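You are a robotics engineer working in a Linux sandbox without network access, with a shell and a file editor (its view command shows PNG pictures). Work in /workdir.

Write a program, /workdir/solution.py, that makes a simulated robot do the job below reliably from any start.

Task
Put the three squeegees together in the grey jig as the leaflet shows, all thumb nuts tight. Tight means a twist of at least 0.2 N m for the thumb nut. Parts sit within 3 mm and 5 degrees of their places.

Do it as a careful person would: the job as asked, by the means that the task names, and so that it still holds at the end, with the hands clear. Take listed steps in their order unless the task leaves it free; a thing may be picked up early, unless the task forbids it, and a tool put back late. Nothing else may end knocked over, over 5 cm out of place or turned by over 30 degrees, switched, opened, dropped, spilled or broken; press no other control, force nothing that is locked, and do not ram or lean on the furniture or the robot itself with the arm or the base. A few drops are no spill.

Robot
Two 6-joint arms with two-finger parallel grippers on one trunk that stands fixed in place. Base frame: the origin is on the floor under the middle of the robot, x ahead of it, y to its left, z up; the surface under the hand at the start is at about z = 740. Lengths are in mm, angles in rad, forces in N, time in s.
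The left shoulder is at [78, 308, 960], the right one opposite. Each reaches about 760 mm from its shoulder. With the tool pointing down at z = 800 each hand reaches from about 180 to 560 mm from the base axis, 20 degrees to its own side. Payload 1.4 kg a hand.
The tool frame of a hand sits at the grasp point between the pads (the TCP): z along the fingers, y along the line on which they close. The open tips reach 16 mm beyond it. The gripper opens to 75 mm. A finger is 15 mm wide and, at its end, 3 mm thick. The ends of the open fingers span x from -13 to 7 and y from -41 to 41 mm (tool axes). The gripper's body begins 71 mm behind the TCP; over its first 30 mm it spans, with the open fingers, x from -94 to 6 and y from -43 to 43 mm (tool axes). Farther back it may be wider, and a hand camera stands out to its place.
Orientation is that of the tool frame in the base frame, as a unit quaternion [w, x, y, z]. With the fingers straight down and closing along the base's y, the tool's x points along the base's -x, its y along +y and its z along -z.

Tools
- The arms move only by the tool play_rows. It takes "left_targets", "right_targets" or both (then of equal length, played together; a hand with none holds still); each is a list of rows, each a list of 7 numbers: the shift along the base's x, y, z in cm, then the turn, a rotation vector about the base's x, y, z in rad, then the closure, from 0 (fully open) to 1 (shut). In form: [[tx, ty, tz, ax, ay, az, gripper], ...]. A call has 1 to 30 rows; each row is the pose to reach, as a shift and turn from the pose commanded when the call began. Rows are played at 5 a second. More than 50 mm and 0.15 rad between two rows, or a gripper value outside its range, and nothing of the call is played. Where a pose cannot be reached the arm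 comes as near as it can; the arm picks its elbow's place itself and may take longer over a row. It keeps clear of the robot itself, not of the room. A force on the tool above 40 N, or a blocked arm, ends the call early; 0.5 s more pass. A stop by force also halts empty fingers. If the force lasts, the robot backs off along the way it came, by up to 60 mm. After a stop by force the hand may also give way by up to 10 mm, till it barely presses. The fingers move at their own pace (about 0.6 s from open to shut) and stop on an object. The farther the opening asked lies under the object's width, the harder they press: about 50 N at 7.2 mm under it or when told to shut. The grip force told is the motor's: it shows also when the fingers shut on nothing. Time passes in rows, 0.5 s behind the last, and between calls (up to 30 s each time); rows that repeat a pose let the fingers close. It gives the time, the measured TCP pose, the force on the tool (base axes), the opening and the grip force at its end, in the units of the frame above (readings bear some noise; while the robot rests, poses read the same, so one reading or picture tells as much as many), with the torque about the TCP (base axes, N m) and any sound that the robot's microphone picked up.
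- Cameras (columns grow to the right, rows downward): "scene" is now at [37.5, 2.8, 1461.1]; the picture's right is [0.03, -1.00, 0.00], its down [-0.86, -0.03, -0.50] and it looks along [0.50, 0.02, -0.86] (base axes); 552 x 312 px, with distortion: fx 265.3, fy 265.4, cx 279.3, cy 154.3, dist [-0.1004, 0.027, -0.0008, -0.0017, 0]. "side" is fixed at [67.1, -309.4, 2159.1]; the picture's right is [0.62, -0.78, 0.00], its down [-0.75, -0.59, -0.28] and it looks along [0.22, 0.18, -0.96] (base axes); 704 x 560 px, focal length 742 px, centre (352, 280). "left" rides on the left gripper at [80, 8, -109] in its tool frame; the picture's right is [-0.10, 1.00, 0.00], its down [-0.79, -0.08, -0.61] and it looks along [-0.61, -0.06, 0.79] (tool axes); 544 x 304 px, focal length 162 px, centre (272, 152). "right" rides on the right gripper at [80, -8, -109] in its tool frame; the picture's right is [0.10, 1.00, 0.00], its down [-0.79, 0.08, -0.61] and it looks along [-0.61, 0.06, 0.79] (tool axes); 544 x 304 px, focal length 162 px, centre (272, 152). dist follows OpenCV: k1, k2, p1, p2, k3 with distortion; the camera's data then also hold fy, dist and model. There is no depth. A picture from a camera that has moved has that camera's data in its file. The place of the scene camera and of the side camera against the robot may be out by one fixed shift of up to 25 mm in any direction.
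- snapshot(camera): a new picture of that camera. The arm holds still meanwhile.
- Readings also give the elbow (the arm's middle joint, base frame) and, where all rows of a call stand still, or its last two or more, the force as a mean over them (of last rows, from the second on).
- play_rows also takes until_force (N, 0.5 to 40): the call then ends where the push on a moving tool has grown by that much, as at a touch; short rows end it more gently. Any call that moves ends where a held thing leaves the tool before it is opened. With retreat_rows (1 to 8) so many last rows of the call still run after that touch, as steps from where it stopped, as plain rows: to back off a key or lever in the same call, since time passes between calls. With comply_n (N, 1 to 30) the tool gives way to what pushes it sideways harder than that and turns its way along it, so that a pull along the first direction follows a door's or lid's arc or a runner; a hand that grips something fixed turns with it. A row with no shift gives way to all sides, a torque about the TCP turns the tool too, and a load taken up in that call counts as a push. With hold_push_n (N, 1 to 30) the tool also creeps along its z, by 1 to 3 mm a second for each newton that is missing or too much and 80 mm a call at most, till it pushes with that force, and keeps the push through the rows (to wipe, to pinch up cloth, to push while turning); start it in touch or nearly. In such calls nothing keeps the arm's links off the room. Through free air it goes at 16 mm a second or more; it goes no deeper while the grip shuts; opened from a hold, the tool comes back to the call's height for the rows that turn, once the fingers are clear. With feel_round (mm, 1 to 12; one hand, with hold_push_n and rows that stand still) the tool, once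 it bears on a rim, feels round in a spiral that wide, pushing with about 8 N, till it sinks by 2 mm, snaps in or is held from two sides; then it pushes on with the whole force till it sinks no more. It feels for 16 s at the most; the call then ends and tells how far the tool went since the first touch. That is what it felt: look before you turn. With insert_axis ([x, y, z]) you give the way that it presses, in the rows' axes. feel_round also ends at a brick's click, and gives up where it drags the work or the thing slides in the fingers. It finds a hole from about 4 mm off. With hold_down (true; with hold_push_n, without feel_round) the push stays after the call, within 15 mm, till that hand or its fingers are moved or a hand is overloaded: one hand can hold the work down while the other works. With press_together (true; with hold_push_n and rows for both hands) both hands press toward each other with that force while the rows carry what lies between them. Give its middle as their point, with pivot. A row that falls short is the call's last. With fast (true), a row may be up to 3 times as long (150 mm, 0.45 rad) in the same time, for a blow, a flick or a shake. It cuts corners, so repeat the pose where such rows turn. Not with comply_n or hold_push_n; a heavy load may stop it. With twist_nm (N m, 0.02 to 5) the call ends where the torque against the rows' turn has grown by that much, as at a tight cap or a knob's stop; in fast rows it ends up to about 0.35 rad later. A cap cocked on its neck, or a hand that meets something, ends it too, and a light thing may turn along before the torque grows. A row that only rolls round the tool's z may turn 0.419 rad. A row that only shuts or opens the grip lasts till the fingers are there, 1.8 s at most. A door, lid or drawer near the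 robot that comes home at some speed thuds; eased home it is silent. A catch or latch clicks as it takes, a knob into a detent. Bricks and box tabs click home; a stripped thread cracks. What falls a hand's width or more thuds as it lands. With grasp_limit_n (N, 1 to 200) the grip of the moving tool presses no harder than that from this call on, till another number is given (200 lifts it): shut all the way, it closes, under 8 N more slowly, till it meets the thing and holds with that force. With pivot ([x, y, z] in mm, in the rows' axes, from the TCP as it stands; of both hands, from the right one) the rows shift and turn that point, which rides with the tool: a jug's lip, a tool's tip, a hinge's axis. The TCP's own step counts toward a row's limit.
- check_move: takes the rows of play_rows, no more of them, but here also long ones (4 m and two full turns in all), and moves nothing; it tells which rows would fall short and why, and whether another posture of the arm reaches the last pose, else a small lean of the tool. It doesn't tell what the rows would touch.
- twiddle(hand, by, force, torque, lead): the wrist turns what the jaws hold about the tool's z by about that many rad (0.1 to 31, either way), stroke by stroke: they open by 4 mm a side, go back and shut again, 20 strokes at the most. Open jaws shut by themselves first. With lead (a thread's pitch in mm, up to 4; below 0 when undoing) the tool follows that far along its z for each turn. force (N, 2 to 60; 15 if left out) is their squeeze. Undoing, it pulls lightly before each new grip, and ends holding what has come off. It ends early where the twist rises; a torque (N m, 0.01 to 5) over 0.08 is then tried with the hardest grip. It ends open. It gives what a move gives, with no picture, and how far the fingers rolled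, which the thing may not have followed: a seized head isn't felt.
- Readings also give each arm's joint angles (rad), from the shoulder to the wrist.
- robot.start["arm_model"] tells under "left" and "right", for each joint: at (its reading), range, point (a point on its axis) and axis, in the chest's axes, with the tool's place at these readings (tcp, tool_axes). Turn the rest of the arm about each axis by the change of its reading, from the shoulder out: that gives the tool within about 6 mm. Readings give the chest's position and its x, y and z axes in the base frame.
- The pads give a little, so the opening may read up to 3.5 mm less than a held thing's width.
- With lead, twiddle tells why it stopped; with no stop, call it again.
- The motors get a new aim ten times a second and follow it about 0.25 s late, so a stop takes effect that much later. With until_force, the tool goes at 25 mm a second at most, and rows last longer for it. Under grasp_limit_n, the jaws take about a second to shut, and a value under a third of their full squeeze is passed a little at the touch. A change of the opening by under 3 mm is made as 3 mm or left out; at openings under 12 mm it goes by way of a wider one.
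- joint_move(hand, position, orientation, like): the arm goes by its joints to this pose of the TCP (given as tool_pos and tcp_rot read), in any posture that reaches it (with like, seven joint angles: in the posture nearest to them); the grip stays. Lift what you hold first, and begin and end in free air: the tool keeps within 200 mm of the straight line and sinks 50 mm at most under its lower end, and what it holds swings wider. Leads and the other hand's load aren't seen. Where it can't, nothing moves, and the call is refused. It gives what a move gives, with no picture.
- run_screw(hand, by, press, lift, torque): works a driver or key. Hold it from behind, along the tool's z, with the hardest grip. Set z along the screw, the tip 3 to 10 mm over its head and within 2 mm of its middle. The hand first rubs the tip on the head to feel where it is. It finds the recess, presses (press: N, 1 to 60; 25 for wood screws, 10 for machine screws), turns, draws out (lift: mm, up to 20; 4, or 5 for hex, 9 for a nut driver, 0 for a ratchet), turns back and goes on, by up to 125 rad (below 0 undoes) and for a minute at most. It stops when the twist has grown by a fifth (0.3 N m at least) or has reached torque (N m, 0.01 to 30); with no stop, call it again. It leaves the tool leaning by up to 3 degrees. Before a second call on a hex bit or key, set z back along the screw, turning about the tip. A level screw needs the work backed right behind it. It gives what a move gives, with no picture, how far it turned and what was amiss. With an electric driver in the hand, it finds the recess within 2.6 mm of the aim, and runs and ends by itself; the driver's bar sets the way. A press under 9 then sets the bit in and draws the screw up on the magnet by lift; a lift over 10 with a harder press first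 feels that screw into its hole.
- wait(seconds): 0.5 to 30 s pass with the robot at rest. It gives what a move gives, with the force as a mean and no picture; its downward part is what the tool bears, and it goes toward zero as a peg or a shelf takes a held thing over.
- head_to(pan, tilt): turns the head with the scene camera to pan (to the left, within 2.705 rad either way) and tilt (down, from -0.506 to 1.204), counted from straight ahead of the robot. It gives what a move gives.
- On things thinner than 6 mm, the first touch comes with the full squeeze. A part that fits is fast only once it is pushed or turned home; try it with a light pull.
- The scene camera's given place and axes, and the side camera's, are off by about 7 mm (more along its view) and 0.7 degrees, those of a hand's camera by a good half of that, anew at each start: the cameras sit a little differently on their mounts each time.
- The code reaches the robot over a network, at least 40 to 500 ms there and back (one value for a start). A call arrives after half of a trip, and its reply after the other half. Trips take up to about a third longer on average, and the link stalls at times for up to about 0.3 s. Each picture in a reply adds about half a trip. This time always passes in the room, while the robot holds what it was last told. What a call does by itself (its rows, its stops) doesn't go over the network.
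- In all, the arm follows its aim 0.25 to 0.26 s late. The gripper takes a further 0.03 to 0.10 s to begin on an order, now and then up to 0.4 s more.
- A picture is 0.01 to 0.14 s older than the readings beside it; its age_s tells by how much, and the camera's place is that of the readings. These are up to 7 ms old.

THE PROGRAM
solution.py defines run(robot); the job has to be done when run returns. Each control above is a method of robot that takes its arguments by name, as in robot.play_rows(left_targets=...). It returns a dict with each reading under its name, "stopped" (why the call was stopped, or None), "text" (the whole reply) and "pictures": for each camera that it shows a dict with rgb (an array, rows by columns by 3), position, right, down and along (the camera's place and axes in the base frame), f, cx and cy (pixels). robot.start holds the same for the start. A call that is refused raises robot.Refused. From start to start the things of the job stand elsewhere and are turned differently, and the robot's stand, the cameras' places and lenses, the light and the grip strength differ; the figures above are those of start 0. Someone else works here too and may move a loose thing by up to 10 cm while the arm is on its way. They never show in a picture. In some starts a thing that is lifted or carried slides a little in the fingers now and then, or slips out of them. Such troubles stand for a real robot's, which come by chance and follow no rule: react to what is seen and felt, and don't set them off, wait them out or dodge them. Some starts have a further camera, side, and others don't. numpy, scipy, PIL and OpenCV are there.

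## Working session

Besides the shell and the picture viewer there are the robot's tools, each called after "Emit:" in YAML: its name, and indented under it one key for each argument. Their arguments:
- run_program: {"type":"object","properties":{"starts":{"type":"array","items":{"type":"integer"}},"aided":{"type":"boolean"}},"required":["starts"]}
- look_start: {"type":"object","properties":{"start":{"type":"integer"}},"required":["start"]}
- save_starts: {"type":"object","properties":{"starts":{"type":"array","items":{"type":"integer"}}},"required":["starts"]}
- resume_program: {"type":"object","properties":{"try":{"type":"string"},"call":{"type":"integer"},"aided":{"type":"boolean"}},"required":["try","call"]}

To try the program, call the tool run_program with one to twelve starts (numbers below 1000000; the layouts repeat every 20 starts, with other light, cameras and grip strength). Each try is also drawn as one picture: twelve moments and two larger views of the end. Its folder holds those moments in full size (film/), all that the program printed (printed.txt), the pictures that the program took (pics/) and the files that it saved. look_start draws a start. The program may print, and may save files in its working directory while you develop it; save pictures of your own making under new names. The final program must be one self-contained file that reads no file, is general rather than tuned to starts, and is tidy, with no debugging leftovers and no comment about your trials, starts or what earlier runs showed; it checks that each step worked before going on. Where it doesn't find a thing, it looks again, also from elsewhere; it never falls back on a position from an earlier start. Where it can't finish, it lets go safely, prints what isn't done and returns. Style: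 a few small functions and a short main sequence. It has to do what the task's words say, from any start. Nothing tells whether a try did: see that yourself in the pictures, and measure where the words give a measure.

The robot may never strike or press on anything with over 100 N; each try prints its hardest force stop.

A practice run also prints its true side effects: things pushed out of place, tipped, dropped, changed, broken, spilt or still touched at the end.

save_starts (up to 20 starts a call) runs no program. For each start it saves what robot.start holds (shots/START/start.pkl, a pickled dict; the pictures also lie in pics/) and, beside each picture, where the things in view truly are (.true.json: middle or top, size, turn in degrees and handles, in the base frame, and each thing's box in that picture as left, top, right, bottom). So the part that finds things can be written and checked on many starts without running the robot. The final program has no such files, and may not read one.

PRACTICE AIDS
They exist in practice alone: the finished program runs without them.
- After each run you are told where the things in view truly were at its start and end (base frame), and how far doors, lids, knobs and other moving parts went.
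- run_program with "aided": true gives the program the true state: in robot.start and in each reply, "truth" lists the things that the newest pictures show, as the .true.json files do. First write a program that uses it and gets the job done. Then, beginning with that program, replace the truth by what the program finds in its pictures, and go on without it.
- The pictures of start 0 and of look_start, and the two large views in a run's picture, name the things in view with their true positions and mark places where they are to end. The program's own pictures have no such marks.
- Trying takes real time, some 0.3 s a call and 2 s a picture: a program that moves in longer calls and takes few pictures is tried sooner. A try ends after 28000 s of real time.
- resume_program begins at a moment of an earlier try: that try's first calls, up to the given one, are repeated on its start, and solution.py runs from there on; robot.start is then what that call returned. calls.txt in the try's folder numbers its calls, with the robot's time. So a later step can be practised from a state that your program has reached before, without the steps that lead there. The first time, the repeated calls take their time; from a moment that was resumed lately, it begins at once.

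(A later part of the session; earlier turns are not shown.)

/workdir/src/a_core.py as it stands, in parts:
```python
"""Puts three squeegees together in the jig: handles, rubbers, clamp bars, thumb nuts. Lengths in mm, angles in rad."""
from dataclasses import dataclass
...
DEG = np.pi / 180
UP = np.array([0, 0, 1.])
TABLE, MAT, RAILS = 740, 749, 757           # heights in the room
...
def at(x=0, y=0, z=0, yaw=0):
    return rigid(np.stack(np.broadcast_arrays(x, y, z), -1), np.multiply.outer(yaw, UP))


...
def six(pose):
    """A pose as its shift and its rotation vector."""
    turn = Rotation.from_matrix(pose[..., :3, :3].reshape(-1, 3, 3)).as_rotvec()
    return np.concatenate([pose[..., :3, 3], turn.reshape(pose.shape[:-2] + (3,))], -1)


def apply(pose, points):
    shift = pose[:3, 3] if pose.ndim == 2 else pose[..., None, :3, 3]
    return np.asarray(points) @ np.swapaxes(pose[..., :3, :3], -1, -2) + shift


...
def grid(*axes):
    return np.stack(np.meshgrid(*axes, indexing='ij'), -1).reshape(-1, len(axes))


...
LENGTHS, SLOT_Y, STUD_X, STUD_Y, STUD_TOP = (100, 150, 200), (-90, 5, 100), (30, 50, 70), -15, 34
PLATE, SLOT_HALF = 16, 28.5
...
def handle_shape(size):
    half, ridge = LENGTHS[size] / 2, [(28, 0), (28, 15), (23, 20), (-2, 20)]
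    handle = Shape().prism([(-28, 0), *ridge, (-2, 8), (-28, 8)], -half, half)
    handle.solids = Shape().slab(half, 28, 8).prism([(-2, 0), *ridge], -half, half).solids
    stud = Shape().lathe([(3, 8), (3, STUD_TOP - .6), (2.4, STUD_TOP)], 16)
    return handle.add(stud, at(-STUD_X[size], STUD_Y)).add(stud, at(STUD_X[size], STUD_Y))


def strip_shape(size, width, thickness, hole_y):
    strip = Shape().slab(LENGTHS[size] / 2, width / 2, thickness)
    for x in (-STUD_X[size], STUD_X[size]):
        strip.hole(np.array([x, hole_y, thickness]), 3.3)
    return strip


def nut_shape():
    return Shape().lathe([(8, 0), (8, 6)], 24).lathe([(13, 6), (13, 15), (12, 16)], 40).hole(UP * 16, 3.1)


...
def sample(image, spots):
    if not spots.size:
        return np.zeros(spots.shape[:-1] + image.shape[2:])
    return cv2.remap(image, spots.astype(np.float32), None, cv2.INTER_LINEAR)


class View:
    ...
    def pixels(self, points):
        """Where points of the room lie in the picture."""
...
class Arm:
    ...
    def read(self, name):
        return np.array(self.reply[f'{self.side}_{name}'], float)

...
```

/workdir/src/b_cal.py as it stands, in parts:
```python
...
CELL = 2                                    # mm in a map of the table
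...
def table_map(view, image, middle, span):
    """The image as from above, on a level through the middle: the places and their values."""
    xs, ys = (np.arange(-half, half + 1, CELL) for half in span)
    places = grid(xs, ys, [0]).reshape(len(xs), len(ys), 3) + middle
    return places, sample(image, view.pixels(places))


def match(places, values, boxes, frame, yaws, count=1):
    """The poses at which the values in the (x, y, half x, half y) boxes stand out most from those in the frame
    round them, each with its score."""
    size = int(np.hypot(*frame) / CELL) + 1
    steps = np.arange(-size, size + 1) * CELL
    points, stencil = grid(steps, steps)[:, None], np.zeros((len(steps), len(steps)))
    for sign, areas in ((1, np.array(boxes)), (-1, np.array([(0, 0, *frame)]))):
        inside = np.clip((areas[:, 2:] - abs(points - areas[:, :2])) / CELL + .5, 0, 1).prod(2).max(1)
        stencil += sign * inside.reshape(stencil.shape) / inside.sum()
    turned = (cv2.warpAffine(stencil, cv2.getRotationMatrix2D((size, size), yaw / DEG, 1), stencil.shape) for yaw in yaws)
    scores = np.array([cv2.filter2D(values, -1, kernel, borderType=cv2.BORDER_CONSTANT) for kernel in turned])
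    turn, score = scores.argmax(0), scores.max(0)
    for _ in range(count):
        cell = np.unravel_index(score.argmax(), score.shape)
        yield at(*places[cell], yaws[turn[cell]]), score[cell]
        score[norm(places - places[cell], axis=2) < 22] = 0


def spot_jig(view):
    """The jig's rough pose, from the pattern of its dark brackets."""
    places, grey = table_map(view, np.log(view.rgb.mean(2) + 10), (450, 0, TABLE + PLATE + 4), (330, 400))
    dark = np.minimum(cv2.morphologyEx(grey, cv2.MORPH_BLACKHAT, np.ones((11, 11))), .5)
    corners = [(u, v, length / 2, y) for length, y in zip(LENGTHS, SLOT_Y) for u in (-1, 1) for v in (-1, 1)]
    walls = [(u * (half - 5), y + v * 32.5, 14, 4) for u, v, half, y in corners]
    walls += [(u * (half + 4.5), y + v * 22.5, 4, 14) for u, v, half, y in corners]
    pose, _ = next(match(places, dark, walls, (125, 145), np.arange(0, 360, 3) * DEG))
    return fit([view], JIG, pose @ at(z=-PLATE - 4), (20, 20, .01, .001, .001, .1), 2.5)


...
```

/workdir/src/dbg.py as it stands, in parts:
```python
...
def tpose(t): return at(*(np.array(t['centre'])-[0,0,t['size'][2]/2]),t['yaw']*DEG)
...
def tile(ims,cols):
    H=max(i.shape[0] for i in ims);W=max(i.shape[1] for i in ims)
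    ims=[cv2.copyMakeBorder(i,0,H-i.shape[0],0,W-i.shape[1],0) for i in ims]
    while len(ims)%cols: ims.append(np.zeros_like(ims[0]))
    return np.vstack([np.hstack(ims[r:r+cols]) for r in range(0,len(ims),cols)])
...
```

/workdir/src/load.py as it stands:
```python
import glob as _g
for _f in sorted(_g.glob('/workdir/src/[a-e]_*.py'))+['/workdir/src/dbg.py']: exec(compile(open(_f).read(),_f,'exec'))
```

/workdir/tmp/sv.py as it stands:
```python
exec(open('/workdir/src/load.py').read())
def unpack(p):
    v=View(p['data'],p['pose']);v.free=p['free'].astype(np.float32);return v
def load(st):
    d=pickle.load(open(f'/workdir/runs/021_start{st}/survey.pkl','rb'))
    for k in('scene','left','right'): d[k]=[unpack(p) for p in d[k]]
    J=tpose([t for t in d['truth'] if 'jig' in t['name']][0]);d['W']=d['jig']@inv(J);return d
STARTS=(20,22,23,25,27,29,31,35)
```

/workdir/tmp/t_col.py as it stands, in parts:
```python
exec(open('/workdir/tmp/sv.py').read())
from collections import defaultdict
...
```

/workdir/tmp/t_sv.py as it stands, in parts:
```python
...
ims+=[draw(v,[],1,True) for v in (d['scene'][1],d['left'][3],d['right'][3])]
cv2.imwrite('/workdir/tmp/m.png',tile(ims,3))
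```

```bash
cd /workdir; cat > src/c_parts.py <<'E'


# ---------------------------------------------------------------- the parts

@dataclass
class Part:
    name: str
    shape: Shape
    size: tuple                             # length, width, height
    colour: tuple                           # log(red / green), log(blue / green), log(green), against the jig's grey
    tolerance: tuple                        # of the colour
    seat: np.ndarray = None                 # its place in the jig


SLOTS = [at(0, y, PLATE) for y in SLOT_Y]
NAMES = ('short', 'medium', 'long')
HANDLES = [Part(f'{NAMES[k]} handle', handle_shape(k), (LENGTHS[k], 56, 20), (.24, -.38, -.25), (.07, .09, .5), SLOTS[k])
           for k in range(3)]
RUBBERS = [Part(f'{NAMES[k]} rubber', strip_shape(k, 42, 7, 9), (LENGTHS[k], 42, 7), colour, (.13, .2, .5),
                SLOTS[k] @ at(0, STUD_Y - 9, 8))
           for k, colour in enumerate(((-.42, .4, -.3), (-.6, -.43, 0), (.45, -.85, -.1)))]
BARS = [Part(f'{NAMES[k]} bar', strip_shape(k, 22, 5, 0), (LENGTHS[k], 22, 5), (0, 0, .25), (.1, .1, .17),
             SLOTS[k] @ at(0, STUD_Y, 15)) for k in range(3)]
NUTS = [Part(f'{NAMES[k]} {side} nut', nut_shape(), (24, 24, 16), (.21, -.9, -.4), (.12, .22, .7),
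             SLOTS[k] @ at(x * STUD_X[k], STUD_Y, 20)) for k in range(3) for side, x in (('left', -1), ('right', 1))]


def plate_colour(view, jig):
    spots = view.pixels(apply(jig, grid(np.arange(-120, 121, 10), np.arange(-140, 141, 10), [PLATE])))[None]
    return np.median(sample(view.rgb, spots)[sample(view.free, spots) > .99], 0)


def likeness(view, colour, tolerance):
    """For each pixel, from 0 to 1, how like the colour it is."""
    red, green, blue = cv2.split(np.log((cv2.GaussianBlur(view.rgb, (0, 0), .7) + 8) / (view.grey + 8)))
    miss = (np.dstack([red - green, blue - green, np.minimum(green, .25)]) - colour) / tolerance
    return np.exp(-.5 * np.square(miss).sum(2)).astype(np.float32) * view.free


def spot(view, part, middle, span, count=1):
    """The likeliest rough poses of the part within span of the middle, each with a score of up to 1."""
    length, width, height = part.size
    places, values = table_map(view, likeness(view, part.colour, part.tolerance), middle + UP * height * .7, span)
    frame = length / 2 + 16, width / 2 + 9
    yaws = np.arange(0, 180 if length > width else 1, 3) * DEG
    for pose, score in match(places, values, [(0, 0, length / 2, width / 2)], frame, yaws, count):
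        yield pose @ at(z=-height * .7), score / (1 - length * width / 4 / np.prod(frame))
E
cat > tmp/t_det.py <<'E'
exec(open('/workdir/tmp/sv.py').read())
def tname(p):
    k=NAMES.index(p.name.split()[0]);kind=p.name.split()[-1]
    return {'handle':f'{NAMES[k]} squeegee handle','bar':f'{NAMES[k]} clamp bar','rubber':f'{("blue","green","orange")[k]} squeegee rubber','nut':'thumb nut'}[kind]
ims=[]
for st in STARTS:
    d=load(st);v=d['scene'][0];v.grey=plate_colour(v,d['jig']);line=f'{st} ';t0=time.time()
    for p in HANDLES+RUBBERS+BARS:
        T=d['W']@tpose([t for t in d['truth'] if t['name']==tname(p)][0])
        c=list(spot(v,p,np.array([450,0,MAT+4.]),(310,620),12));e=six(inv(T)@c[0][0]);yaw=(e[5]/DEG+90)%180-90
        other=max([s for M,s in c if abs(apply(inv(T),M[:3,3])[1])>30 or norm(M[:2,3]-T[:2,3])>100],default=0)
        line+='| %.0f %.0f %.0f° %.2f/%.2f '%(e[0],e[1],yaw,c[0][1],other)
    print(line,round(time.time()-t0,1))
    N=np.array([apply(d['W'],t['centre']) for t in d['truth'] if 'nut' in t['name']])
    print('   nuts',[(round(float(s),2),round(float(norm(N[:,:2]-M[:2,3],axis=1).min()))) for M,s in spot(v,NUTS[0],np.array([450,0,MAT-4.]),(310,620),9)])
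    if st in(29,35): ims+=[cv2.cvtColor((likeness(v,p.colour,p.tolerance)*255).astype(np.uint8),cv2.COLOR_GRAY2BGR)[30:270,100:460] for p in(HANDLES[0],RUBBERS[2],BARS[0],NUTS[0])]
cv2.imwrite('/workdir/tmp/m.png',tile(ims,4))
E
python3 tmp/t_det.py
```

```text
20 | -2 -2 4° 0.54/0.39 | -3 -3 -2° 0.53/0.38 | -5 32 1° 0.41/0.41 | 7 4 -1° 0.79/0.00 | 8 4 -1° 0.78/0.00 | 9 6 -1° 0.69/0.21 | 7 -1 -1° 0.80/0.72 | 8 1 -1° 0.79/0.73 | 8 3 -1° 0.78/0.63  5.2
   nuts [(0.51, 7), (0.48, 8), (0.48, 10), (0.46, 8), (0.44, 7), (0.39, 8), (0.1, 599), (0.1, 578), (0.08, 556)]
22 | -1 7 -1° 0.67/0.50 | -13 113 11° 0.53/0.53 | 3 6 1° 0.57/0.42 | 6 3 0° 0.71/0.00 | 5 5 0° 0.83/0.00 | 6 7 0° 0.73/0.23 | 5 0 0° 0.86/0.73 | 5 2 0° 0.82/0.75 | 5 2 0° 0.80/0.65  4.5
   nuts [(0.56, 4), (0.55, 4), (0.52, 4), (0.52, 6), (0.51, 4), (0.39, 1), (0.05, 77), (0.04, 568), (0.04, 573)]
23 | 1 -3 0° 0.54/0.42 | 1 -4 0° 0.55/0.39 | 90 -124 -1° 0.42/0.42 | 7 5 0° 0.75/0.00 | 6 5 0° 0.76/0.00 | 8 7 0° 0.55/0.17 | 6 -1 0° 0.73/0.68 | 7 1 0° 0.74/0.65 | 7 3 0° 0.69/0.61  4.5
   nuts [(0.43, 12), (0.42, 7), (0.4, 12), (0.39, 6), (0.36, 6), (0.24, 5), (0.19, 607), (0.17, 575), (0.15, 457)]
25 | -2 6 -1° 0.66/0.43 | 4 -5 -0° 0.56/0.49 | 18 -92 -0° 0.43/0.43 | 1 4 1° 0.74/0.00 | 1 2 1° 0.76/0.00 | -0 2 1° 0.46/0.16 | 4 3 1° 0.78/0.70 | 3 3 1° 0.76/0.71 | 2 3 1° 0.75/0.60  4.7
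   nuts [(0.45, 3), (0.44, 5), (0.44, 4), (0.43, 4), (0.4, 6), (0.32, 2), (0.09, 597), (0.08, 429), (0.07, 478)]
27 | -0 -2 -0° 0.54/0.52 | -46 -129 77° 0.56/0.56 | 3 4 -1° 0.59/0.54 | 4 2 2° 0.78/0.00 | 4 2 -1° 0.77/0.00 | 2 3 -1° 0.70/0.20 | 5 0 -1° 0.82/0.72 | 3 0 -1° 0.80/0.71 | 3 1 -1° 0.76/0.63  4.6
   nuts [(0.47, 4), (0.46, 6), (0.44, 5), (0.44, 5), (0.43, 10), (0.41, 11), (0.07, 565), (0.06, 432), (0.06, 412)]
29 | 1 -4 2° 0.59/0.45 | 1 -5 -1° 0.57/0.40 | 36 -107 -1° 0.43/0.43 | 7 5 -1° 0.77/0.00 | 7 7 -1° 0.80/0.00 | 8 9 -1° 0.73/0.23 | 60 104 -1° 0.68/0.68 | 34 54 -1° 0.67/0.67 | 6 4 -1° 0.68/0.53  4.6
   nuts [(0.46, 2), (0.46, 2), (0.39, 3), (0.39, 5), (0.37, 4), (0.19, 5), (0.09, 454), (0.06, 475), (0.06, 624)]
31 | 6 -1 1° 0.62/0.48 | 4 -6 -1° 0.56/0.51 | -5 9 -1° 0.59/0.43 | 2 3 -0° 0.78/0.00 | 1 3 -0° 0.79/0.00 | 1 1 -0° 0.56/0.17 | 1 2 -0° 0.79/0.69 | 3 4 -0° 0.75/0.69 | 0 4 -0° 0.75/0.60  4.5
   nuts [(0.54, 2), (0.53, 4), (0.44, 2), (0.44, 3), (0.43, 1), (0.38, 3), (0.17, 567), (0.13, 497), (0.13, 537)]
35 | 4 -3 1° 0.53/0.42 | 3 -6 1° 0.55/0.37 | 104 -87 10° 0.41/0.41 | 4 5 1° 0.77/0.00 | 3 5 1° 0.76/0.00 | 5 7 1° 0.59/0.00 | 4 4 1° 0.79/0.70 | 5 4 1° 0.78/0.69 | 4 4 1° 0.74/0.61  4.6
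   nuts [(0.49, 2), (0.45, 4), (0.39, 2), (0.39, 5), (0.38, 3), (0.29, 4), (0.1, 548), (0.09, 516), (0.09, 99)]
```

View /workdir/tmp/m.png

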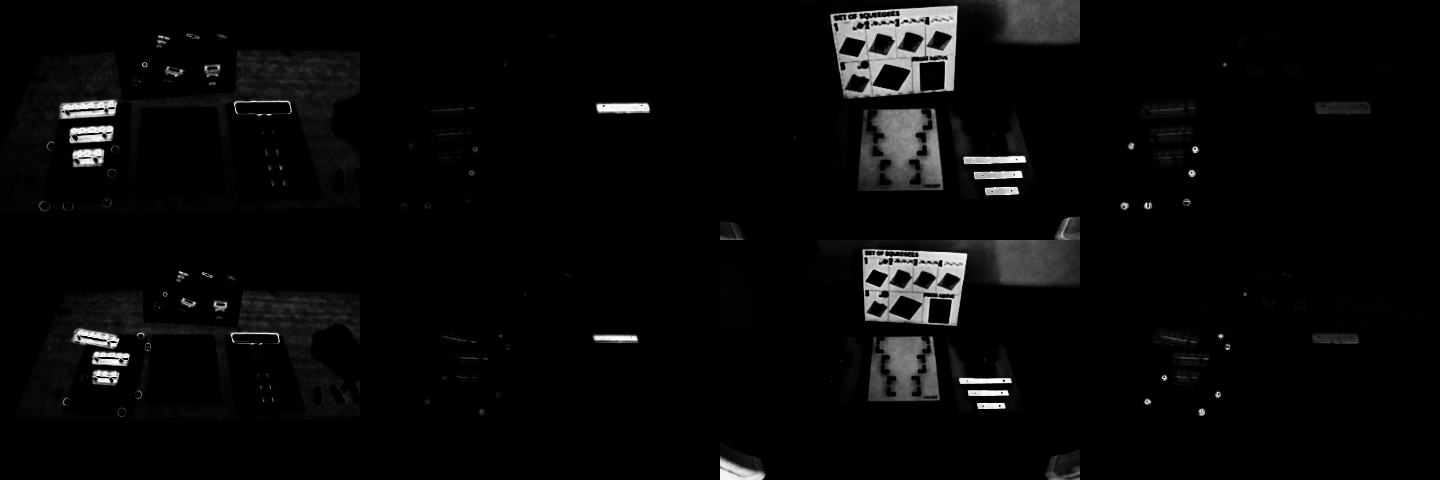

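```bash
cd /workdir; python3 - <<'E'
s=open('src/b_cal.py').read()
a=s.index('def match');b=s.index('def spot_jig')
s=s[:a]+'''def match(places, values, pattern, yaws, count=1):
    """The poses at which a map's values suit a pattern best, each with its score. The pattern lists weights, each
    with the (x, y, half x, half y) boxes over whose mean it counts."""
    size = int(max(np.hypot(abs(x) + dx, abs(y) + dy) for _, boxes in pattern for x, y, dx, dy in boxes) / CELL) + 1
    steps = np.arange(-size, size + 1) * CELL
    points, stencil = grid(steps, steps)[:, None], np.zeros((len(steps), len(steps)))
    for weight, boxes in pattern:
        boxes = np.array(boxes)
        inside = np.clip((boxes[:, 2:] - abs(points - boxes[:, :2])) / CELL + .5, 0, 1).prod(2).max(1)
        stencil += weight * inside.reshape(stencil.shape) / inside.sum()
    turns = (cv2.getRotationMatrix2D((size, size), yaw / DEG, 1) for yaw in yaws)
    scores = np.array([cv2.filter2D(values, -1, cv2.warpAffine(stencil, turn, stencil.shape)) for turn in turns])
    turn, score = scores.argmax(0), scores.max(0)
    for _ in range(count):
        cell = np.unravel_index(score.argmax(), score.shape)
        yield at(*places[cell], yaws[turn[cell]]), score[cell]
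        score[norm(places - places[cell], axis=2) < 22] = -np.inf


'''+s[b:].replace('walls, (125, 145),','[(1, walls), (-1, [(0, 0, 125, 145)])],')
open('src/b_cal.py','w').write(s)
s=open('src/c_parts.py').read()
a=s.index('    length, width, height = part.size')
s=s[:a]+'''    x, y, z = np.array(part.size) / 2
    places, values = table_map(view, likeness(view, part.colour, part.tolerance), middle + UP * z, span)
    values = cv2.morphologyEx(np.minimum(1.4 * values, 1), cv2.MORPH_CLOSE, np.ones((5, 5)))
    pattern = [(.5, [(0, 0, x, y)]), (.5, [(end * (x - 7), 0, 5, y) for end in (-1, 1)]),
               (-.5, [(end * (x + 8), 0, 6, y) for end in (-1, 1)]), (-.5, [(0, side * (y + 7), x, 5) for side in (-1, 1)])]
    for pose, score in match(places, values, pattern, np.arange(0, 180 if x > y else 1, 3) * DEG, count):
        yield pose @ at(z=-z), score
'''
s=s.replace('(.24, -.38, -.25), (.07, .09, .5)','(.25, -.39, -.3), (.08, .09, .7)').replace('(LENGTHS[k], 56, 20)','(LENGTHS[k], 56, 20)')
open('src/c_parts.py','w').write(s)
E
python3 tmp/t_det.py
```

```text
20 | -4 -2 -2° 0.73/0.57 | -5 -1 -2° 0.78/0.51 | 99 -96 4° 0.50/0.50 | 9 4 -1° 0.90/0.33 | 8 6 -1° 0.90/0.30 | 9 8 -1° 0.82/0.27 | 9 -1 -1° 0.93/0.71 | 10 1 -1° 0.90/0.70 | 8 3 -1° 0.88/0.61  5.0
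   nuts [(0.75, 9), (0.74, 8), (0.74, 9), (0.69, 7), (0.64, 10), (0.56, 10), (0.13, 602), (0.11, 570), (0.1, 143)]
22 | 1 5 -1° 0.81/0.63 | 2 -2 2° 0.78/0.58 | 0 2 1° 0.60/0.54 | 6 5 0° 0.89/0.32 | 5 5 0° 0.93/0.31 | 6 7 0° 0.89/0.27 | 5 0 0° 0.96/0.72 | 5 2 0° 0.92/0.71 | 5 4 0° 0.85/0.63  4.8
   nuts [(0.81, 5), (0.79, 4), (0.78, 9), (0.77, 7), (0.75, 7), (0.64, 3), (0.08, 79), (0.05, 568), (0.05, 36)]
23 | -1 -1 0° 0.69/0.56 | -1 -2 0° 0.77/0.52 | -1 -5 5° 0.50/0.47 | 7 5 0° 0.85/0.31 | 6 7 0° 0.86/0.30 | 8 9 0° 0.73/0.25 | 6 1 0° 0.88/0.70 | 7 3 0° 0.82/0.66 | 9 3 0° 0.78/0.61  4.9
   nuts [(0.66, 14), (0.61, 8), (0.61, 14), (0.58, 7), (0.58, 7), (0.36, 7), (0.24, 611), (0.2, 459), (0.18, 577)]
25 | -0 4 2° 0.77/0.58 | 2 -3 -0° 0.77/0.48 | 3 -8 -0° 0.61/0.50 | 1 4 1° 0.85/0.32 | 1 4 1° 0.83/0.30 | 2 4 1° 0.58/0.24 | 4 3 1° 0.93/0.70 | 3 3 1° 0.90/0.68 | 2 5 1° 0.86/0.62  4.8
   nuts [(0.69, 7), (0.69, 5), (0.65, 6), (0.62, 5), (0.59, 8), (0.48, 3), (0.11, 597), (0.11, 432), (0.08, 87)]
27 | -2 0 -0° 0.74/0.63 | 5 2 2° 0.63/0.62 | 3 2 -1° 0.65/0.52 | 4 2 2° 0.89/0.33 | 4 2 -1° 0.86/0.30 | 4 4 -1° 0.80/0.27 | 5 0 -1° 0.92/0.70 | 5 2 -1° 0.90/0.69 | 5 3 -1° 0.87/0.60  4.5
   nuts [(0.74, 8), (0.69, 7), (0.67, 8), (0.66, 13), (0.66, 6), (0.6, 12), (0.09, 568), (0.08, 61), (0.07, 416)]
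29 | 1 -2 2° 0.77/0.61 | -1 -3 -1° 0.81/0.54 | -1 -5 -1° 0.58/0.49 | 7 5 -1° 0.88/0.32 | 7 7 -1° 0.91/0.31 | 8 9 -1° 0.86/0.27 | 5 2 -1° 0.93/0.71 | 6 4 -1° 0.88/0.70 | 6 4 -1° 0.83/0.62  4.7
   nuts [(0.68, 2), (0.68, 4), (0.65, 2), (0.61, 5), (0.59, 4), (0.33, 3), (0.11, 456), (0.08, 626), (0.08, 181)]
31 | 3 1 1° 0.77/0.60 | 2 -4 -1° 0.80/0.56 | -3 7 2° 0.65/0.49 | 2 3 -0° 0.90/0.33 | 1 3 -0° 0.90/0.31 | 3 3 -0° 0.74/0.26 | 3 2 -0° 0.94/0.69 | 3 4 -0° 0.89/0.68 | 2 4 -0° 0.86/0.61  4.7
   nuts [(0.77, 2), (0.77, 4), (0.73, 6), (0.68, 6), (0.64, 7), (0.56, 2), (0.21, 567), (0.16, 404), (0.14, 500)]
35 | 2 -1 1° 0.70/0.57 | 3 -4 1° 0.75/0.50 | 5 -11 4° 0.53/0.46 | 6 5 1° 0.88/0.32 | 5 5 1° 0.85/0.30 | 5 7 1° 0.67/0.25 | 4 4 1° 0.95/0.71 | 5 4 1° 0.92/0.68 | 4 6 1° 0.86/0.61  4.8
   nuts [(0.74, 4), (0.68, 7), (0.61, 5), (0.6, 3), (0.57, 9), (0.44, 2), (0.14, 548), (0.13, 98), (0.11, 117)]
```

```bash
cd /workdir && ls src dev tmp && cat src/a_core.py
```

```text
dev:
__pycache__
aid.py
ba.py
cal.py
core.py
dbg.py
t1.py
vis_compat.py

src:
a_core.py
b_cal.py
c_parts.py
dbg.py
load.py
x_collect.py
x_res.py

tmp:
a1.py
ba.py
ba2.py
ba3.py
f1.py
f1.txt
fing.py
fing2.py
fits.pkl
fits2.pkl
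kin0.py
km.py
l19
l6
m.png
m0.png
m1.png
mont.py
rect.py
sv.py
t_col.py
t_det.py
t_ik.py
t_jig.py
t_res.py
t_res2.py
t_res3.py
t_res4.py
t_sv.py
tab.py
z.py
z1.png
z2.png
"""Puts three squeegees together in the jig: handles, rubbers, clamp bars, thumb nuts. Lengths in mm, angles in rad."""
from dataclasses import dataclass

import cv2
import numpy as np
from numpy.linalg import inv, norm
from scipy.optimize import least_squares
from scipy.spatial.transform import Rotation

DEG = np.pi / 180
UP = np.array([0, 0, 1.])
TABLE, MAT, RAILS = 740, 749, 757           # heights in the room
TIP = 16                                    # the fingertips reach so far beyond the TCP


class Trouble(Exception):
    """A step did not work."""


# ---------------------------------------------------------------- rigid poses

def rigid(shift=(0, 0, 0), turn=(0, 0, 0)):
    shift, turn = (np.array(part, float) for part in np.broadcast_arrays(shift, turn))
    pose = np.zeros(shift.shape[:-1] + (4, 4))
    pose[..., :3, :3] = Rotation.from_rotvec(turn.reshape(-1, 3)).as_matrix().reshape(pose[..., :3, :3].shape)
    pose[..., :3, 3], pose[..., 3, 3] = shift, 1
    return pose


def at(x=0, y=0, z=0, yaw=0):
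    return rigid(np.stack(np.broadcast_arrays(x, y, z), -1), np.multiply.outer(yaw, UP))


def from_six(numbers):
    return rigid(numbers[..., :3], numbers[..., 3:])


def six(pose):
    """A pose as its shift and its rotation vector."""
    turn = Rotation.from_matrix(pose[..., :3, :3].reshape(-1, 3, 3)).as_rotvec()
    return np.concatenate([pose[..., :3, 3], turn.reshape(pose.shape[:-2] + (3,))], -1)


def apply(pose, points):
    shift = pose[:3, 3] if pose.ndim == 2 else pose[..., None, :3, 3]
    return np.asarray(points) @ np.swapaxes(pose[..., :3, :3], -1, -2) + shift


def heading(vector):
    return np.arctan2(vector[..., 1], vector[..., 0])


def yaw_of(pose):
    return heading(pose[..., 0])


def tilt_of(pose):
    return np.arccos(np.clip(pose[..., 2, 2], -1, 1))


def unit(vector):
    return vector / (norm(vector, axis=-1, keepdims=True) + 1e-9)


def grid(*axes):
    return np.stack(np.meshgrid(*axes, indexing='ij'), -1).reshape(-1, len(axes))


DOWN = rigid(turn=(0, np.pi, 0))
NUDGES = np.vstack([np.zeros(6), np.eye(6) * 1e-4])


# ---------------------------------------------------------------- shapes

class Shape:
    """Points on a thing's edges, and its convex solids. An edge point is a place, a direction and the normals of
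    the two faces that meet there; faint ones only show where they are part of the outline."""

    def __init__(self):
        self.edges, self.faint, self.solids = np.zeros((0, 4, 3)), np.zeros(0, bool), []

    def mark(self, rows, faint=False):
        self.edges = np.concatenate([self.edges, np.reshape(rows, (-1, 4, 3))])
        self.faint = np.concatenate([self.faint, np.broadcast_to(faint, len(rows))])
        return self

    def line(self, a, b, face1, face2, gap=2.5, faint=False):
        a, b = np.array(a, float), np.array(b, float)
        places = np.linspace(a, b, int(norm(b - a) / gap) + 2)[1:-1]
        return self.mark([[place, unit(b - a), face1, face2] for place in places], faint)

    def prism(self, profile, x0, x1, gap=2.5, faint=False):
        """A counter-clockwise (y, z) profile drawn out along x."""
        profile = np.array(profile, float)
        ahead = np.roll(profile, -1, 0)
        normals = unit(np.cross(np.c_[np.zeros(len(profile)), ahead - profile], [1, 0, 0]))
        for k, (a, b) in enumerate(zip(profile, ahead)):
            self.line([x0, *a], [x1, *a], normals[k - 1], normals[k], gap, faint)
            self.line([x0, *a], [x0, *b], normals[k], [-1, 0, 0], gap, faint)
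            self.line([x1, *a], [x1, *b], normals[k], [1, 0, 0], gap, faint)
        sides = np.c_[normals, -(normals[:, 1:] * profile).sum(1)]
        self.solids.append(np.r_[sides, [[-1, 0, 0, x0], [1, 0, 0, -x1]]])
        return self

    def slab(self, half_x, half_y, height, gap=2.5):
        return self.prism([(-half_y, 0), (half_y, 0), (half_y, height), (-half_y, height)], -half_x, half_x, gap)

    def hole(self, centre, radius):
        return self.mark([[centre + radius * out, np.cross(UP, out), UP, -out] for out in spokes(16)])

    def lathe(self, profile, count):
        """A convex (radius, z) profile, from below, turned about z."""
        profile = np.array([(0, profile[0][1]), *profile, (0, profile[-1][1])], float)
        slopes, planes = unit(np.diff(profile, axis=0)), []
        for out in spokes(count):
            side, axes = np.cross(UP, out), np.array([out, UP])
            corners, faces = profile @ axes, slopes[:, ::-1] * [1, -1] @ axes
            planes += [[*face, -face @ corner] for face, corner in zip(faces, corners)]
            self.mark([[corner, side, *pair] for corner, *pair in zip(corners[1:], faces, faces[1:])], True)
            for a, b, face in zip(corners[1:], corners[2:-1], faces[1:]):
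                self.line(a, b, face - side * np.pi / count, face + side * np.pi / count, 1.8, True)
        self.solids.append(np.array(planes))
        return self

    def add(self, other, pose=np.eye(4)):
        self.solids = self.solids + [planes @ inv(pose) for planes in other.solids]
        moved = other.edges @ pose[:3, :3].T
        moved[:, 0] += pose[:3, 3]
        return self.mark(moved, other.faint)

    def hides(self, eye, points):
        hidden = np.zeros(len(points), bool)
        for planes in self.solids:
            start, slope = planes @ [*eye, 1] + .15, (points - eye) @ planes[:, :3].T + 1e-9
            cut = -start / slope
            hidden |= np.where(slope < 0, cut, 0).max(1) < np.where(slope > 0, cut, 1).min(1)
        return hidden


def spokes(count):
    return at(yaw=np.arange(count) * 2 * np.pi / count)[:, :3, 0]


# In the frames of the jig and its parts, x runs along the squeegees, y to their backs and z up from the underside.
LENGTHS, SLOT_Y, STUD_X, STUD_Y, STUD_TOP = (100, 150, 200), (-90, 5, 100), (30, 50, 70), -15, 34
PLATE, SLOT_HALF = 16, 28.5


def jig_shape():
    jig = Shape().slab(129.2, 149.35, PLATE, 5)
    top = jig.edges[:, 0, 2] == PLATE
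    jig.edges, jig.faint = jig.edges[top], jig.faint[top]
    wall = Shape().prism([(0, 0), (8, 0), (8, 8), (2, 8), (0, 6.3)], -28, 0, 2.6, True)
    for length, y in zip(LENGTHS, SLOT_Y):
        for quarter in range(4):
            along, across = (length / 2 + .5, SLOT_HALF)[::1 - 2 * (quarter % 2)]
            for end in (along + 8, 20 - along):
                jig.add(wall, at(0, y, PLATE, quarter * np.pi / 2) @ at(end, across))
    return jig


def handle_shape(size):
    half, ridge = LENGTHS[size] / 2, [(28, 0), (28, 15), (23, 20), (-2, 20)]
    handle = Shape().prism([(-28, 0), *ridge, (-2, 8), (-28, 8)], -half, half)
    handle.solids = Shape().slab(half, 28, 8).prism([(-2, 0), *ridge], -half, half).solids
    stud = Shape().lathe([(3, 8), (3, STUD_TOP - .6), (2.4, STUD_TOP)], 16)
    return handle.add(stud, at(-STUD_X[size], STUD_Y)).add(stud, at(STUD_X[size], STUD_Y))


def strip_shape(size, width, thickness, hole_y):
    strip = Shape().slab(LENGTHS[size] / 2, width / 2, thickness)
    for x in (-STUD_X[size], STUD_X[size]):
        strip.hole(np.array([x, hole_y, thickness]), 3.3)
    return strip


def nut_shape():
    return Shape().lathe([(8, 0), (8, 6)], 24).lathe([(13, 6), (13, 15), (12, 16)], 40).hole(UP * 16, 3.1)


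FINGER_BACK = [(5.74, 3, 14), (5.95, 4.52, 5), (5.24, 7.2, -8), (6.55, 11.18, -22), (6.13, 17.69, -36)]
FINGER_PAD = [(-5.24, 0, 15), (-18.3, 0, 0), (-30.96, 0, -20)]


def finger_shape(opening):
    fingers = Shape()
    for side in (-1, 1):
        for chain in (FINGER_BACK, FINGER_PAD, [(5, 0, 16.8), (5, 3, 16.8)], [(4.5, 0, 15.35), (-5.5, 0, 15.35)]):
            points = (np.array(chain) + [0, opening / 2, 0]) * [1, side, 1]
                fingers.line(a, b, [1, 0, -1], [-1, 0, 1], 2)
    return fingers


# ---------------------------------------------------------------- pictures

def sample(image, spots):
    if not spots.size:
        return np.zeros(spots.shape[:-1] + image.shape[2:])
    return cv2.remap(image, spots.astype(np.float32), None, cv2.INTER_LINEAR)


class View:
    """A picture with its camera's pose in the room."""

    def __init__(self, picture, pose=None):
        self.data, self.rgb = picture, picture['rgb'].astype(np.float32)
        self.light = cv2.GaussianBlur((self.rgb / 255) ** 2.2, (0, 0), .6)
        self.free = np.ones(self.rgb.shape[:2], np.float32)
        axes = np.transpose([picture['right'], picture['down'], picture['along']])
        self.pose = rigid(picture['position'], Rotation.from_matrix(axes).as_rotvec()) if pose is None else pose

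    def pixels(self, points):
        """Where points of the room lie in the picture."""
        data, local = self.data, (points - self.pose[:3, 3]) @ self.pose[:3, :3]
        x, y = (local[..., k] / np.maximum(local[..., 2], 1) for k in (0, 1))
        if 'dist' in data:
            k1, k2, p1, p2, k3 = data['dist']
            r = np.minimum(x * x + y * y, 3)
            gain = 1 + k1 * r + k2 * r ** 2 + k3 * r ** 3
            x, y = x * gain + 2 * p1 * x * y + p2 * (r + 2 * x * x), y * gain + p1 * (r + 2 * y * y) + 2 * p2 * x * y
        return np.stack([data['f'] * x + data['cx'] - .5, data.get('fy', data['f']) * y + data['cy'] - .5], -1)

    def cover(self, points):
        """Leave out the part of the picture that these points span."""
        hull = cv2.convexHull(np.round(self.pixels(points)).astype(np.int32))
        cv2.fillConvexPoly(self.free, hull, 0)
        cv2.polylines(self.free, [hull], True, 0, 5)

    def outline(self, shape, pose):
        """The shape's edge points that show at this pose, with their pixels and their normals in the picture."""
        points, along, face1, face2 = shape.edges.transpose(1, 0, 2)
        eye, spots = apply(inv(pose), self.pose[:3, 3]), self.pixels(apply(pose, points))
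        front1, front2 = (((eye - points) * face).sum(1) > 0 for face in (face1, face2))
        clear = sample(self.free, spots[None])[0] > .99
        shown = np.flatnonzero(np.where(shape.faint, front1 ^ front2, front1 | front2) & clear)
        shown = shown[~shape.hides(eye, points[shown])]
        tangent = unit(self.pixels(apply(pose, points[shown] + .1 * along[shown])) - spots[shown])
        return points[shown], spots[shown], tangent[:, ::-1] * [1, -1]

    def edges_near(self, spots, normals, reach):
        """The strongest edge within reach of each spot, along its normal: its pixel and a weight."""
        steps = np.arange(-reach - 1, reach + 1.01, .5)
        line = spots[:, None] + normals[:, None] * steps[:, None]
        colour = sum(sample(self.light, line + k * normals[:, None, ::-1] * [1, -1]) for k in (-1, 0, 1)) / 3
        slope = norm(colour[:, 2:] - colour[:, :-2], axis=2)
        contrast = 116 * slope[:, 1:-1] / (colour[:, 2:-2].mean(2) + .01) ** .55
        before, here, after, steps = slope[:, :-2], slope[:, 1:-1], slope[:, 2:], steps[2:-2]
        score = np.where((here >= before) & (here > after), contrast, 0) * np.exp(-.5 * (steps / reach) ** 2)
        best = np.arange(len(spots)), score.argmax(1)
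        fine = np.clip((before - after)[best] / np.minimum((before - 2 * here + after)[best], -1e-6) / 4, -.5, .5)
        weight = np.clip((contrast[best] - 4) / 20, 0, 1) * (score[best] > 0)
        return spots + normals * (steps[best[1]] + fine)[:, None], weight


@dataclass
class Fit:
    pose: np.ndarray
    share: float                            # of the shape's edges that were met in the pictures
    information: np.ndarray


def fit(views, shape, guess, spread, reach=5):
    """Lay the shape on the pictures' edges, from a guess that may be off by the spread and by reach pixels."""
    change, prior = np.zeros(6), np.diag(np.array(spread, float) ** -2)
    for reach in np.geomspace(reach, 1.5, 6):
        seen = [view.outline(shape, guess @ from_six(change)) for view in views]
        if min(len(points) for points, _, _ in seen) < 12:
            return Fit(guess, 0, prior)
        found = [view.edges_near(spots, normals, reach) for view, (_, spots, normals) in zip(views, seen)]
        weight = np.concatenate([weight for _, weight in found])
        for _ in range(3):
            poses = guess @ from_six(change + NUDGES)
            miss = np.hstack([((view.pixels(apply(poses, points)) - edges) * normals).sum(-1)
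                              for view, (points, _, normals), (edges, _) in zip(views, seen, found)])
            slope, trust = (miss[1:] - miss[0]) * 1e4, 4 * weight / (1 + (4 * miss[0] / reach) ** 2)
            information = (slope * trust) @ slope.T + prior
            change -= np.linalg.solve(information, (slope * trust) @ miss[0] + prior @ change)
    return Fit(guess @ from_six(change), np.mean((abs(miss[0]) < .7) & (weight > .2)), information)


def best_fit(views, shape, guesses, spread, reach=5):
    return max((fit(views, shape, guess, spread, reach) for guess in guesses), key=lambda found: found.share)


# ---------------------------------------------------------------- arms

# An arm's errors: of its base (6), its joints (6) and its camera (6), and the shift that stretching adds (3).
ERROR_SPREAD = np.r_[25, 25, 6, .015, .015, .01, .015, .015, .02, [.06] * 3, 2.3, 2.3, 4.7, [.006] * 3, 10, 10, 3]


def stretch(angles):
    """0 while the elbow is well bent, growing to about 1 as it straightens and the readings stray."""
    return np.maximum(0, .96 - angles[..., 2]) / .4


class Arm:
    """One arm. Its poses are true ones: the readings are corrected by the errors that its camera has shown."""

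    def __init__(self, robot, side):
        self.robot, self.side, self.reply, self.closure = robot, side, robot.start, 0.
        model, chest = robot.start['arm_model'][side], np.array(robot.start['chest position'])
        self.used = [k for k, (low, high) in enumerate(model['range']) if low < high]
        self.zero, self.range, points, axes = (
            np.array(model[key])[self.used] for key in ('at', 'range', 'point', 'axis'))
        self.points, self.axes = points + chest, unit(axes)
        self.range[2, 0] = .4                                   # keep the elbow bent
        self.rest = rigid(model['tcp'] + chest, Rotation.from_matrix(np.transpose(model['tool_axes'])).as_rotvec())
        self.mount = inv(self.rest) @ View(robot.start['pictures'][side]).pose
        self.errors = np.zeros(len(ERROR_SPREAD))
        self.base, self.aim = self.points[0, :2], self.angles()

    def read(self, name):
        return np.array(self.reply[f'{self.side}_{name}'], float)

    def chain(self, angles):
        """The tool's pose as the motors reckon it."""
        turns = rigid(turn=self.axes * (angles - self.zero)[..., None])
        turns[..., :3, 3] = self.points - (turns[..., :3, :3] @ self.points[..., None])[..., 0]
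        pose = self.rest
        for k in range(5, -1, -1):
            pose = turns[..., k, :, :] @ pose
        return pose

    def angles(self):
        """The joint angles, refined by the finer reading of the tool's place."""
        angles = self.read('joint angles')[self.used]
        places = self.chain(angles + NUDGES)[:, :3, 3]
        return angles + np.linalg.pinv((places[1:] - places[0]).T * 1e4) @ (self.read('tool_pos') - places[0])

    def tool(self, angles=None, errors=None):
        angles, errors = self.angles() if angles is None else angles, self.errors if errors is None else errors
        shoulder = rigid(self.points[1])
        pose = shoulder @ from_six(errors[:6]) @ inv(shoulder) @ self.chain(angles + errors[6:12])
        pose[..., :3, 3] += stretch(angles)[..., None] * errors[18:]
        return pose

    def lens(self, errors=None):
        """The camera's pose in the tool's frame."""
        return self.mount @ from_six((self.errors if errors is None else errors)[12:18])

    def solve(self, goals):
        """Joint angles that bring the tool to the goals, and whether each is reached."""
        outward = heading((goals @ [-44, 0, -240, 1])[..., :2] - self.base)
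        roll = (yaw_of(goals) - outward) % (2 * np.pi) - np.pi
        sense = self.axes[0, 2]
        angles = np.stack(np.broadcast_arrays(sense * outward, .6, 1.4, 1., 1.57, -sense * roll), -1)
        for _ in range(12):
            miss = six(inv(goals)[..., None, :, :] @ self.tool(angles[..., None, :] + NUDGES)) * np.repeat([1, 200], 3)
            slope, miss = (miss[..., 1:, :] - miss[..., :1, :]) * 1e4, miss[..., 0, :]
            change = np.linalg.solve(slope @ np.swapaxes(slope, -1, -2) + np.eye(6), slope @ miss[..., None])[..., 0]
            change /= np.maximum(1, abs(change).max(-1, keepdims=True) / .5)
            angles = np.clip(angles - change, self.range[:, 0] + .03, self.range[:, 1] - .03)
        return angles, norm(miss, axis=-1) < .05

    def reaches(self, goals):
        return self.solve(goals)[1]

    def within_reach(self, goal):
        """The goal, drawn towards the arm's base as far as it takes."""
        goals = rigid(np.outer(np.arange(0, 240, 8), [*unit(self.base - goal[:2, 3]), 0])) @ goal
        return goals[self.reaches(goals).argmax()]

    def go(self, *goals, opening=None, pace=35, rest=0, **limits):
        """Move through the goals, evenly in the joints, by up to pace mm a row. Tells whether it was stopped."""
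        if opening is not None:
            self.closure = float(np.clip(1 - opening / 75, 0, 1))
        path = [self.aim]
        for angles, reached in zip(*self.solve(np.array(goals))) if goals else ():
            if not reached:
                raise Trouble(f"a place is out of the {self.side} arm's reach")
            trial = self.chain(np.linspace(path[-1], angles, 9))
            moves = six(inv(trial[:-1]) @ trial[1:]) * 8
            rows = max(norm(moves[:, :3], axis=1).max() / pace, norm(moves[:, 3:], axis=1).max() / .14)
            path += list(np.linspace(path[-1], angles, int(rows) + 2)[1:])
        poses = self.chain(np.array(path + path[-1:] * (rest if goals else max(rest, 1))))
        for first in range(0, len(poses) - 1, 20):
            start, ahead = poses[first], poses[first + 1:first + 21]
            shifts, turns = ahead[:, :3, 3] - start[:3, 3], six(ahead @ inv(start))[:, 3:]
            rows = np.c_[shifts / 10, turns, np.full(len(ahead), self.closure)]
            self.reply = self.robot.play_rows(**{f'{self.side}_targets': rows.tolist()}, **limits)
            if self.reply['stopped']:
                break
        # The aim is lost at a stop; otherwise the readings only keep it from drifting.
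        self.aim = path[-1] + (self.angles() - path[-1]) * (1 if self.reply['stopped'] else .2)
        return bool(self.reply['stopped'])

    def travel(self, goal, height=845, **how):
        """Up, across at a safe height and down to the goal."""
        way = self.tool(np.linspace(self.angles(), self.solve(goal)[0], 5))
        way[:, 2, 3] = np.maximum(way[:, 2, 3], height)
        return self.go(*map(self.within_reach, way), goal, **how)

    def park(self):
        self.travel(at(260, 1.6 * self.base[1], 960, .7 * np.sign(self.base[1])) @ DOWN)

    def look(self):
        """A picture from the hand's camera, with the gripper itself left out."""
        tool, half = self.tool(), self.read('grip_width') / 2
        view = View(self.robot.snapshot(camera=self.side)['pictures'][self.side], tool @ self.lens())
        tip = np.array(FINGER_BACK[:3] + FINGER_PAD + [(6, 0, 17), (6, 3, 17)])
        root = np.array(FINGER_BACK[2:] + FINGER_PAD[2:] + [(6, 0, -8), (6, 27, -54), (6, 24, -71), (-60, 0, -71)])
        for side in (-1, 1):
            for points in (tip, root):
                view.cover(apply(tool, (points + [0, half, 0]) * [1, side, 1]))
        view.cover(apply(tool, grid((6, -94), (-48, 48), (-60, -100))))
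        return view
```

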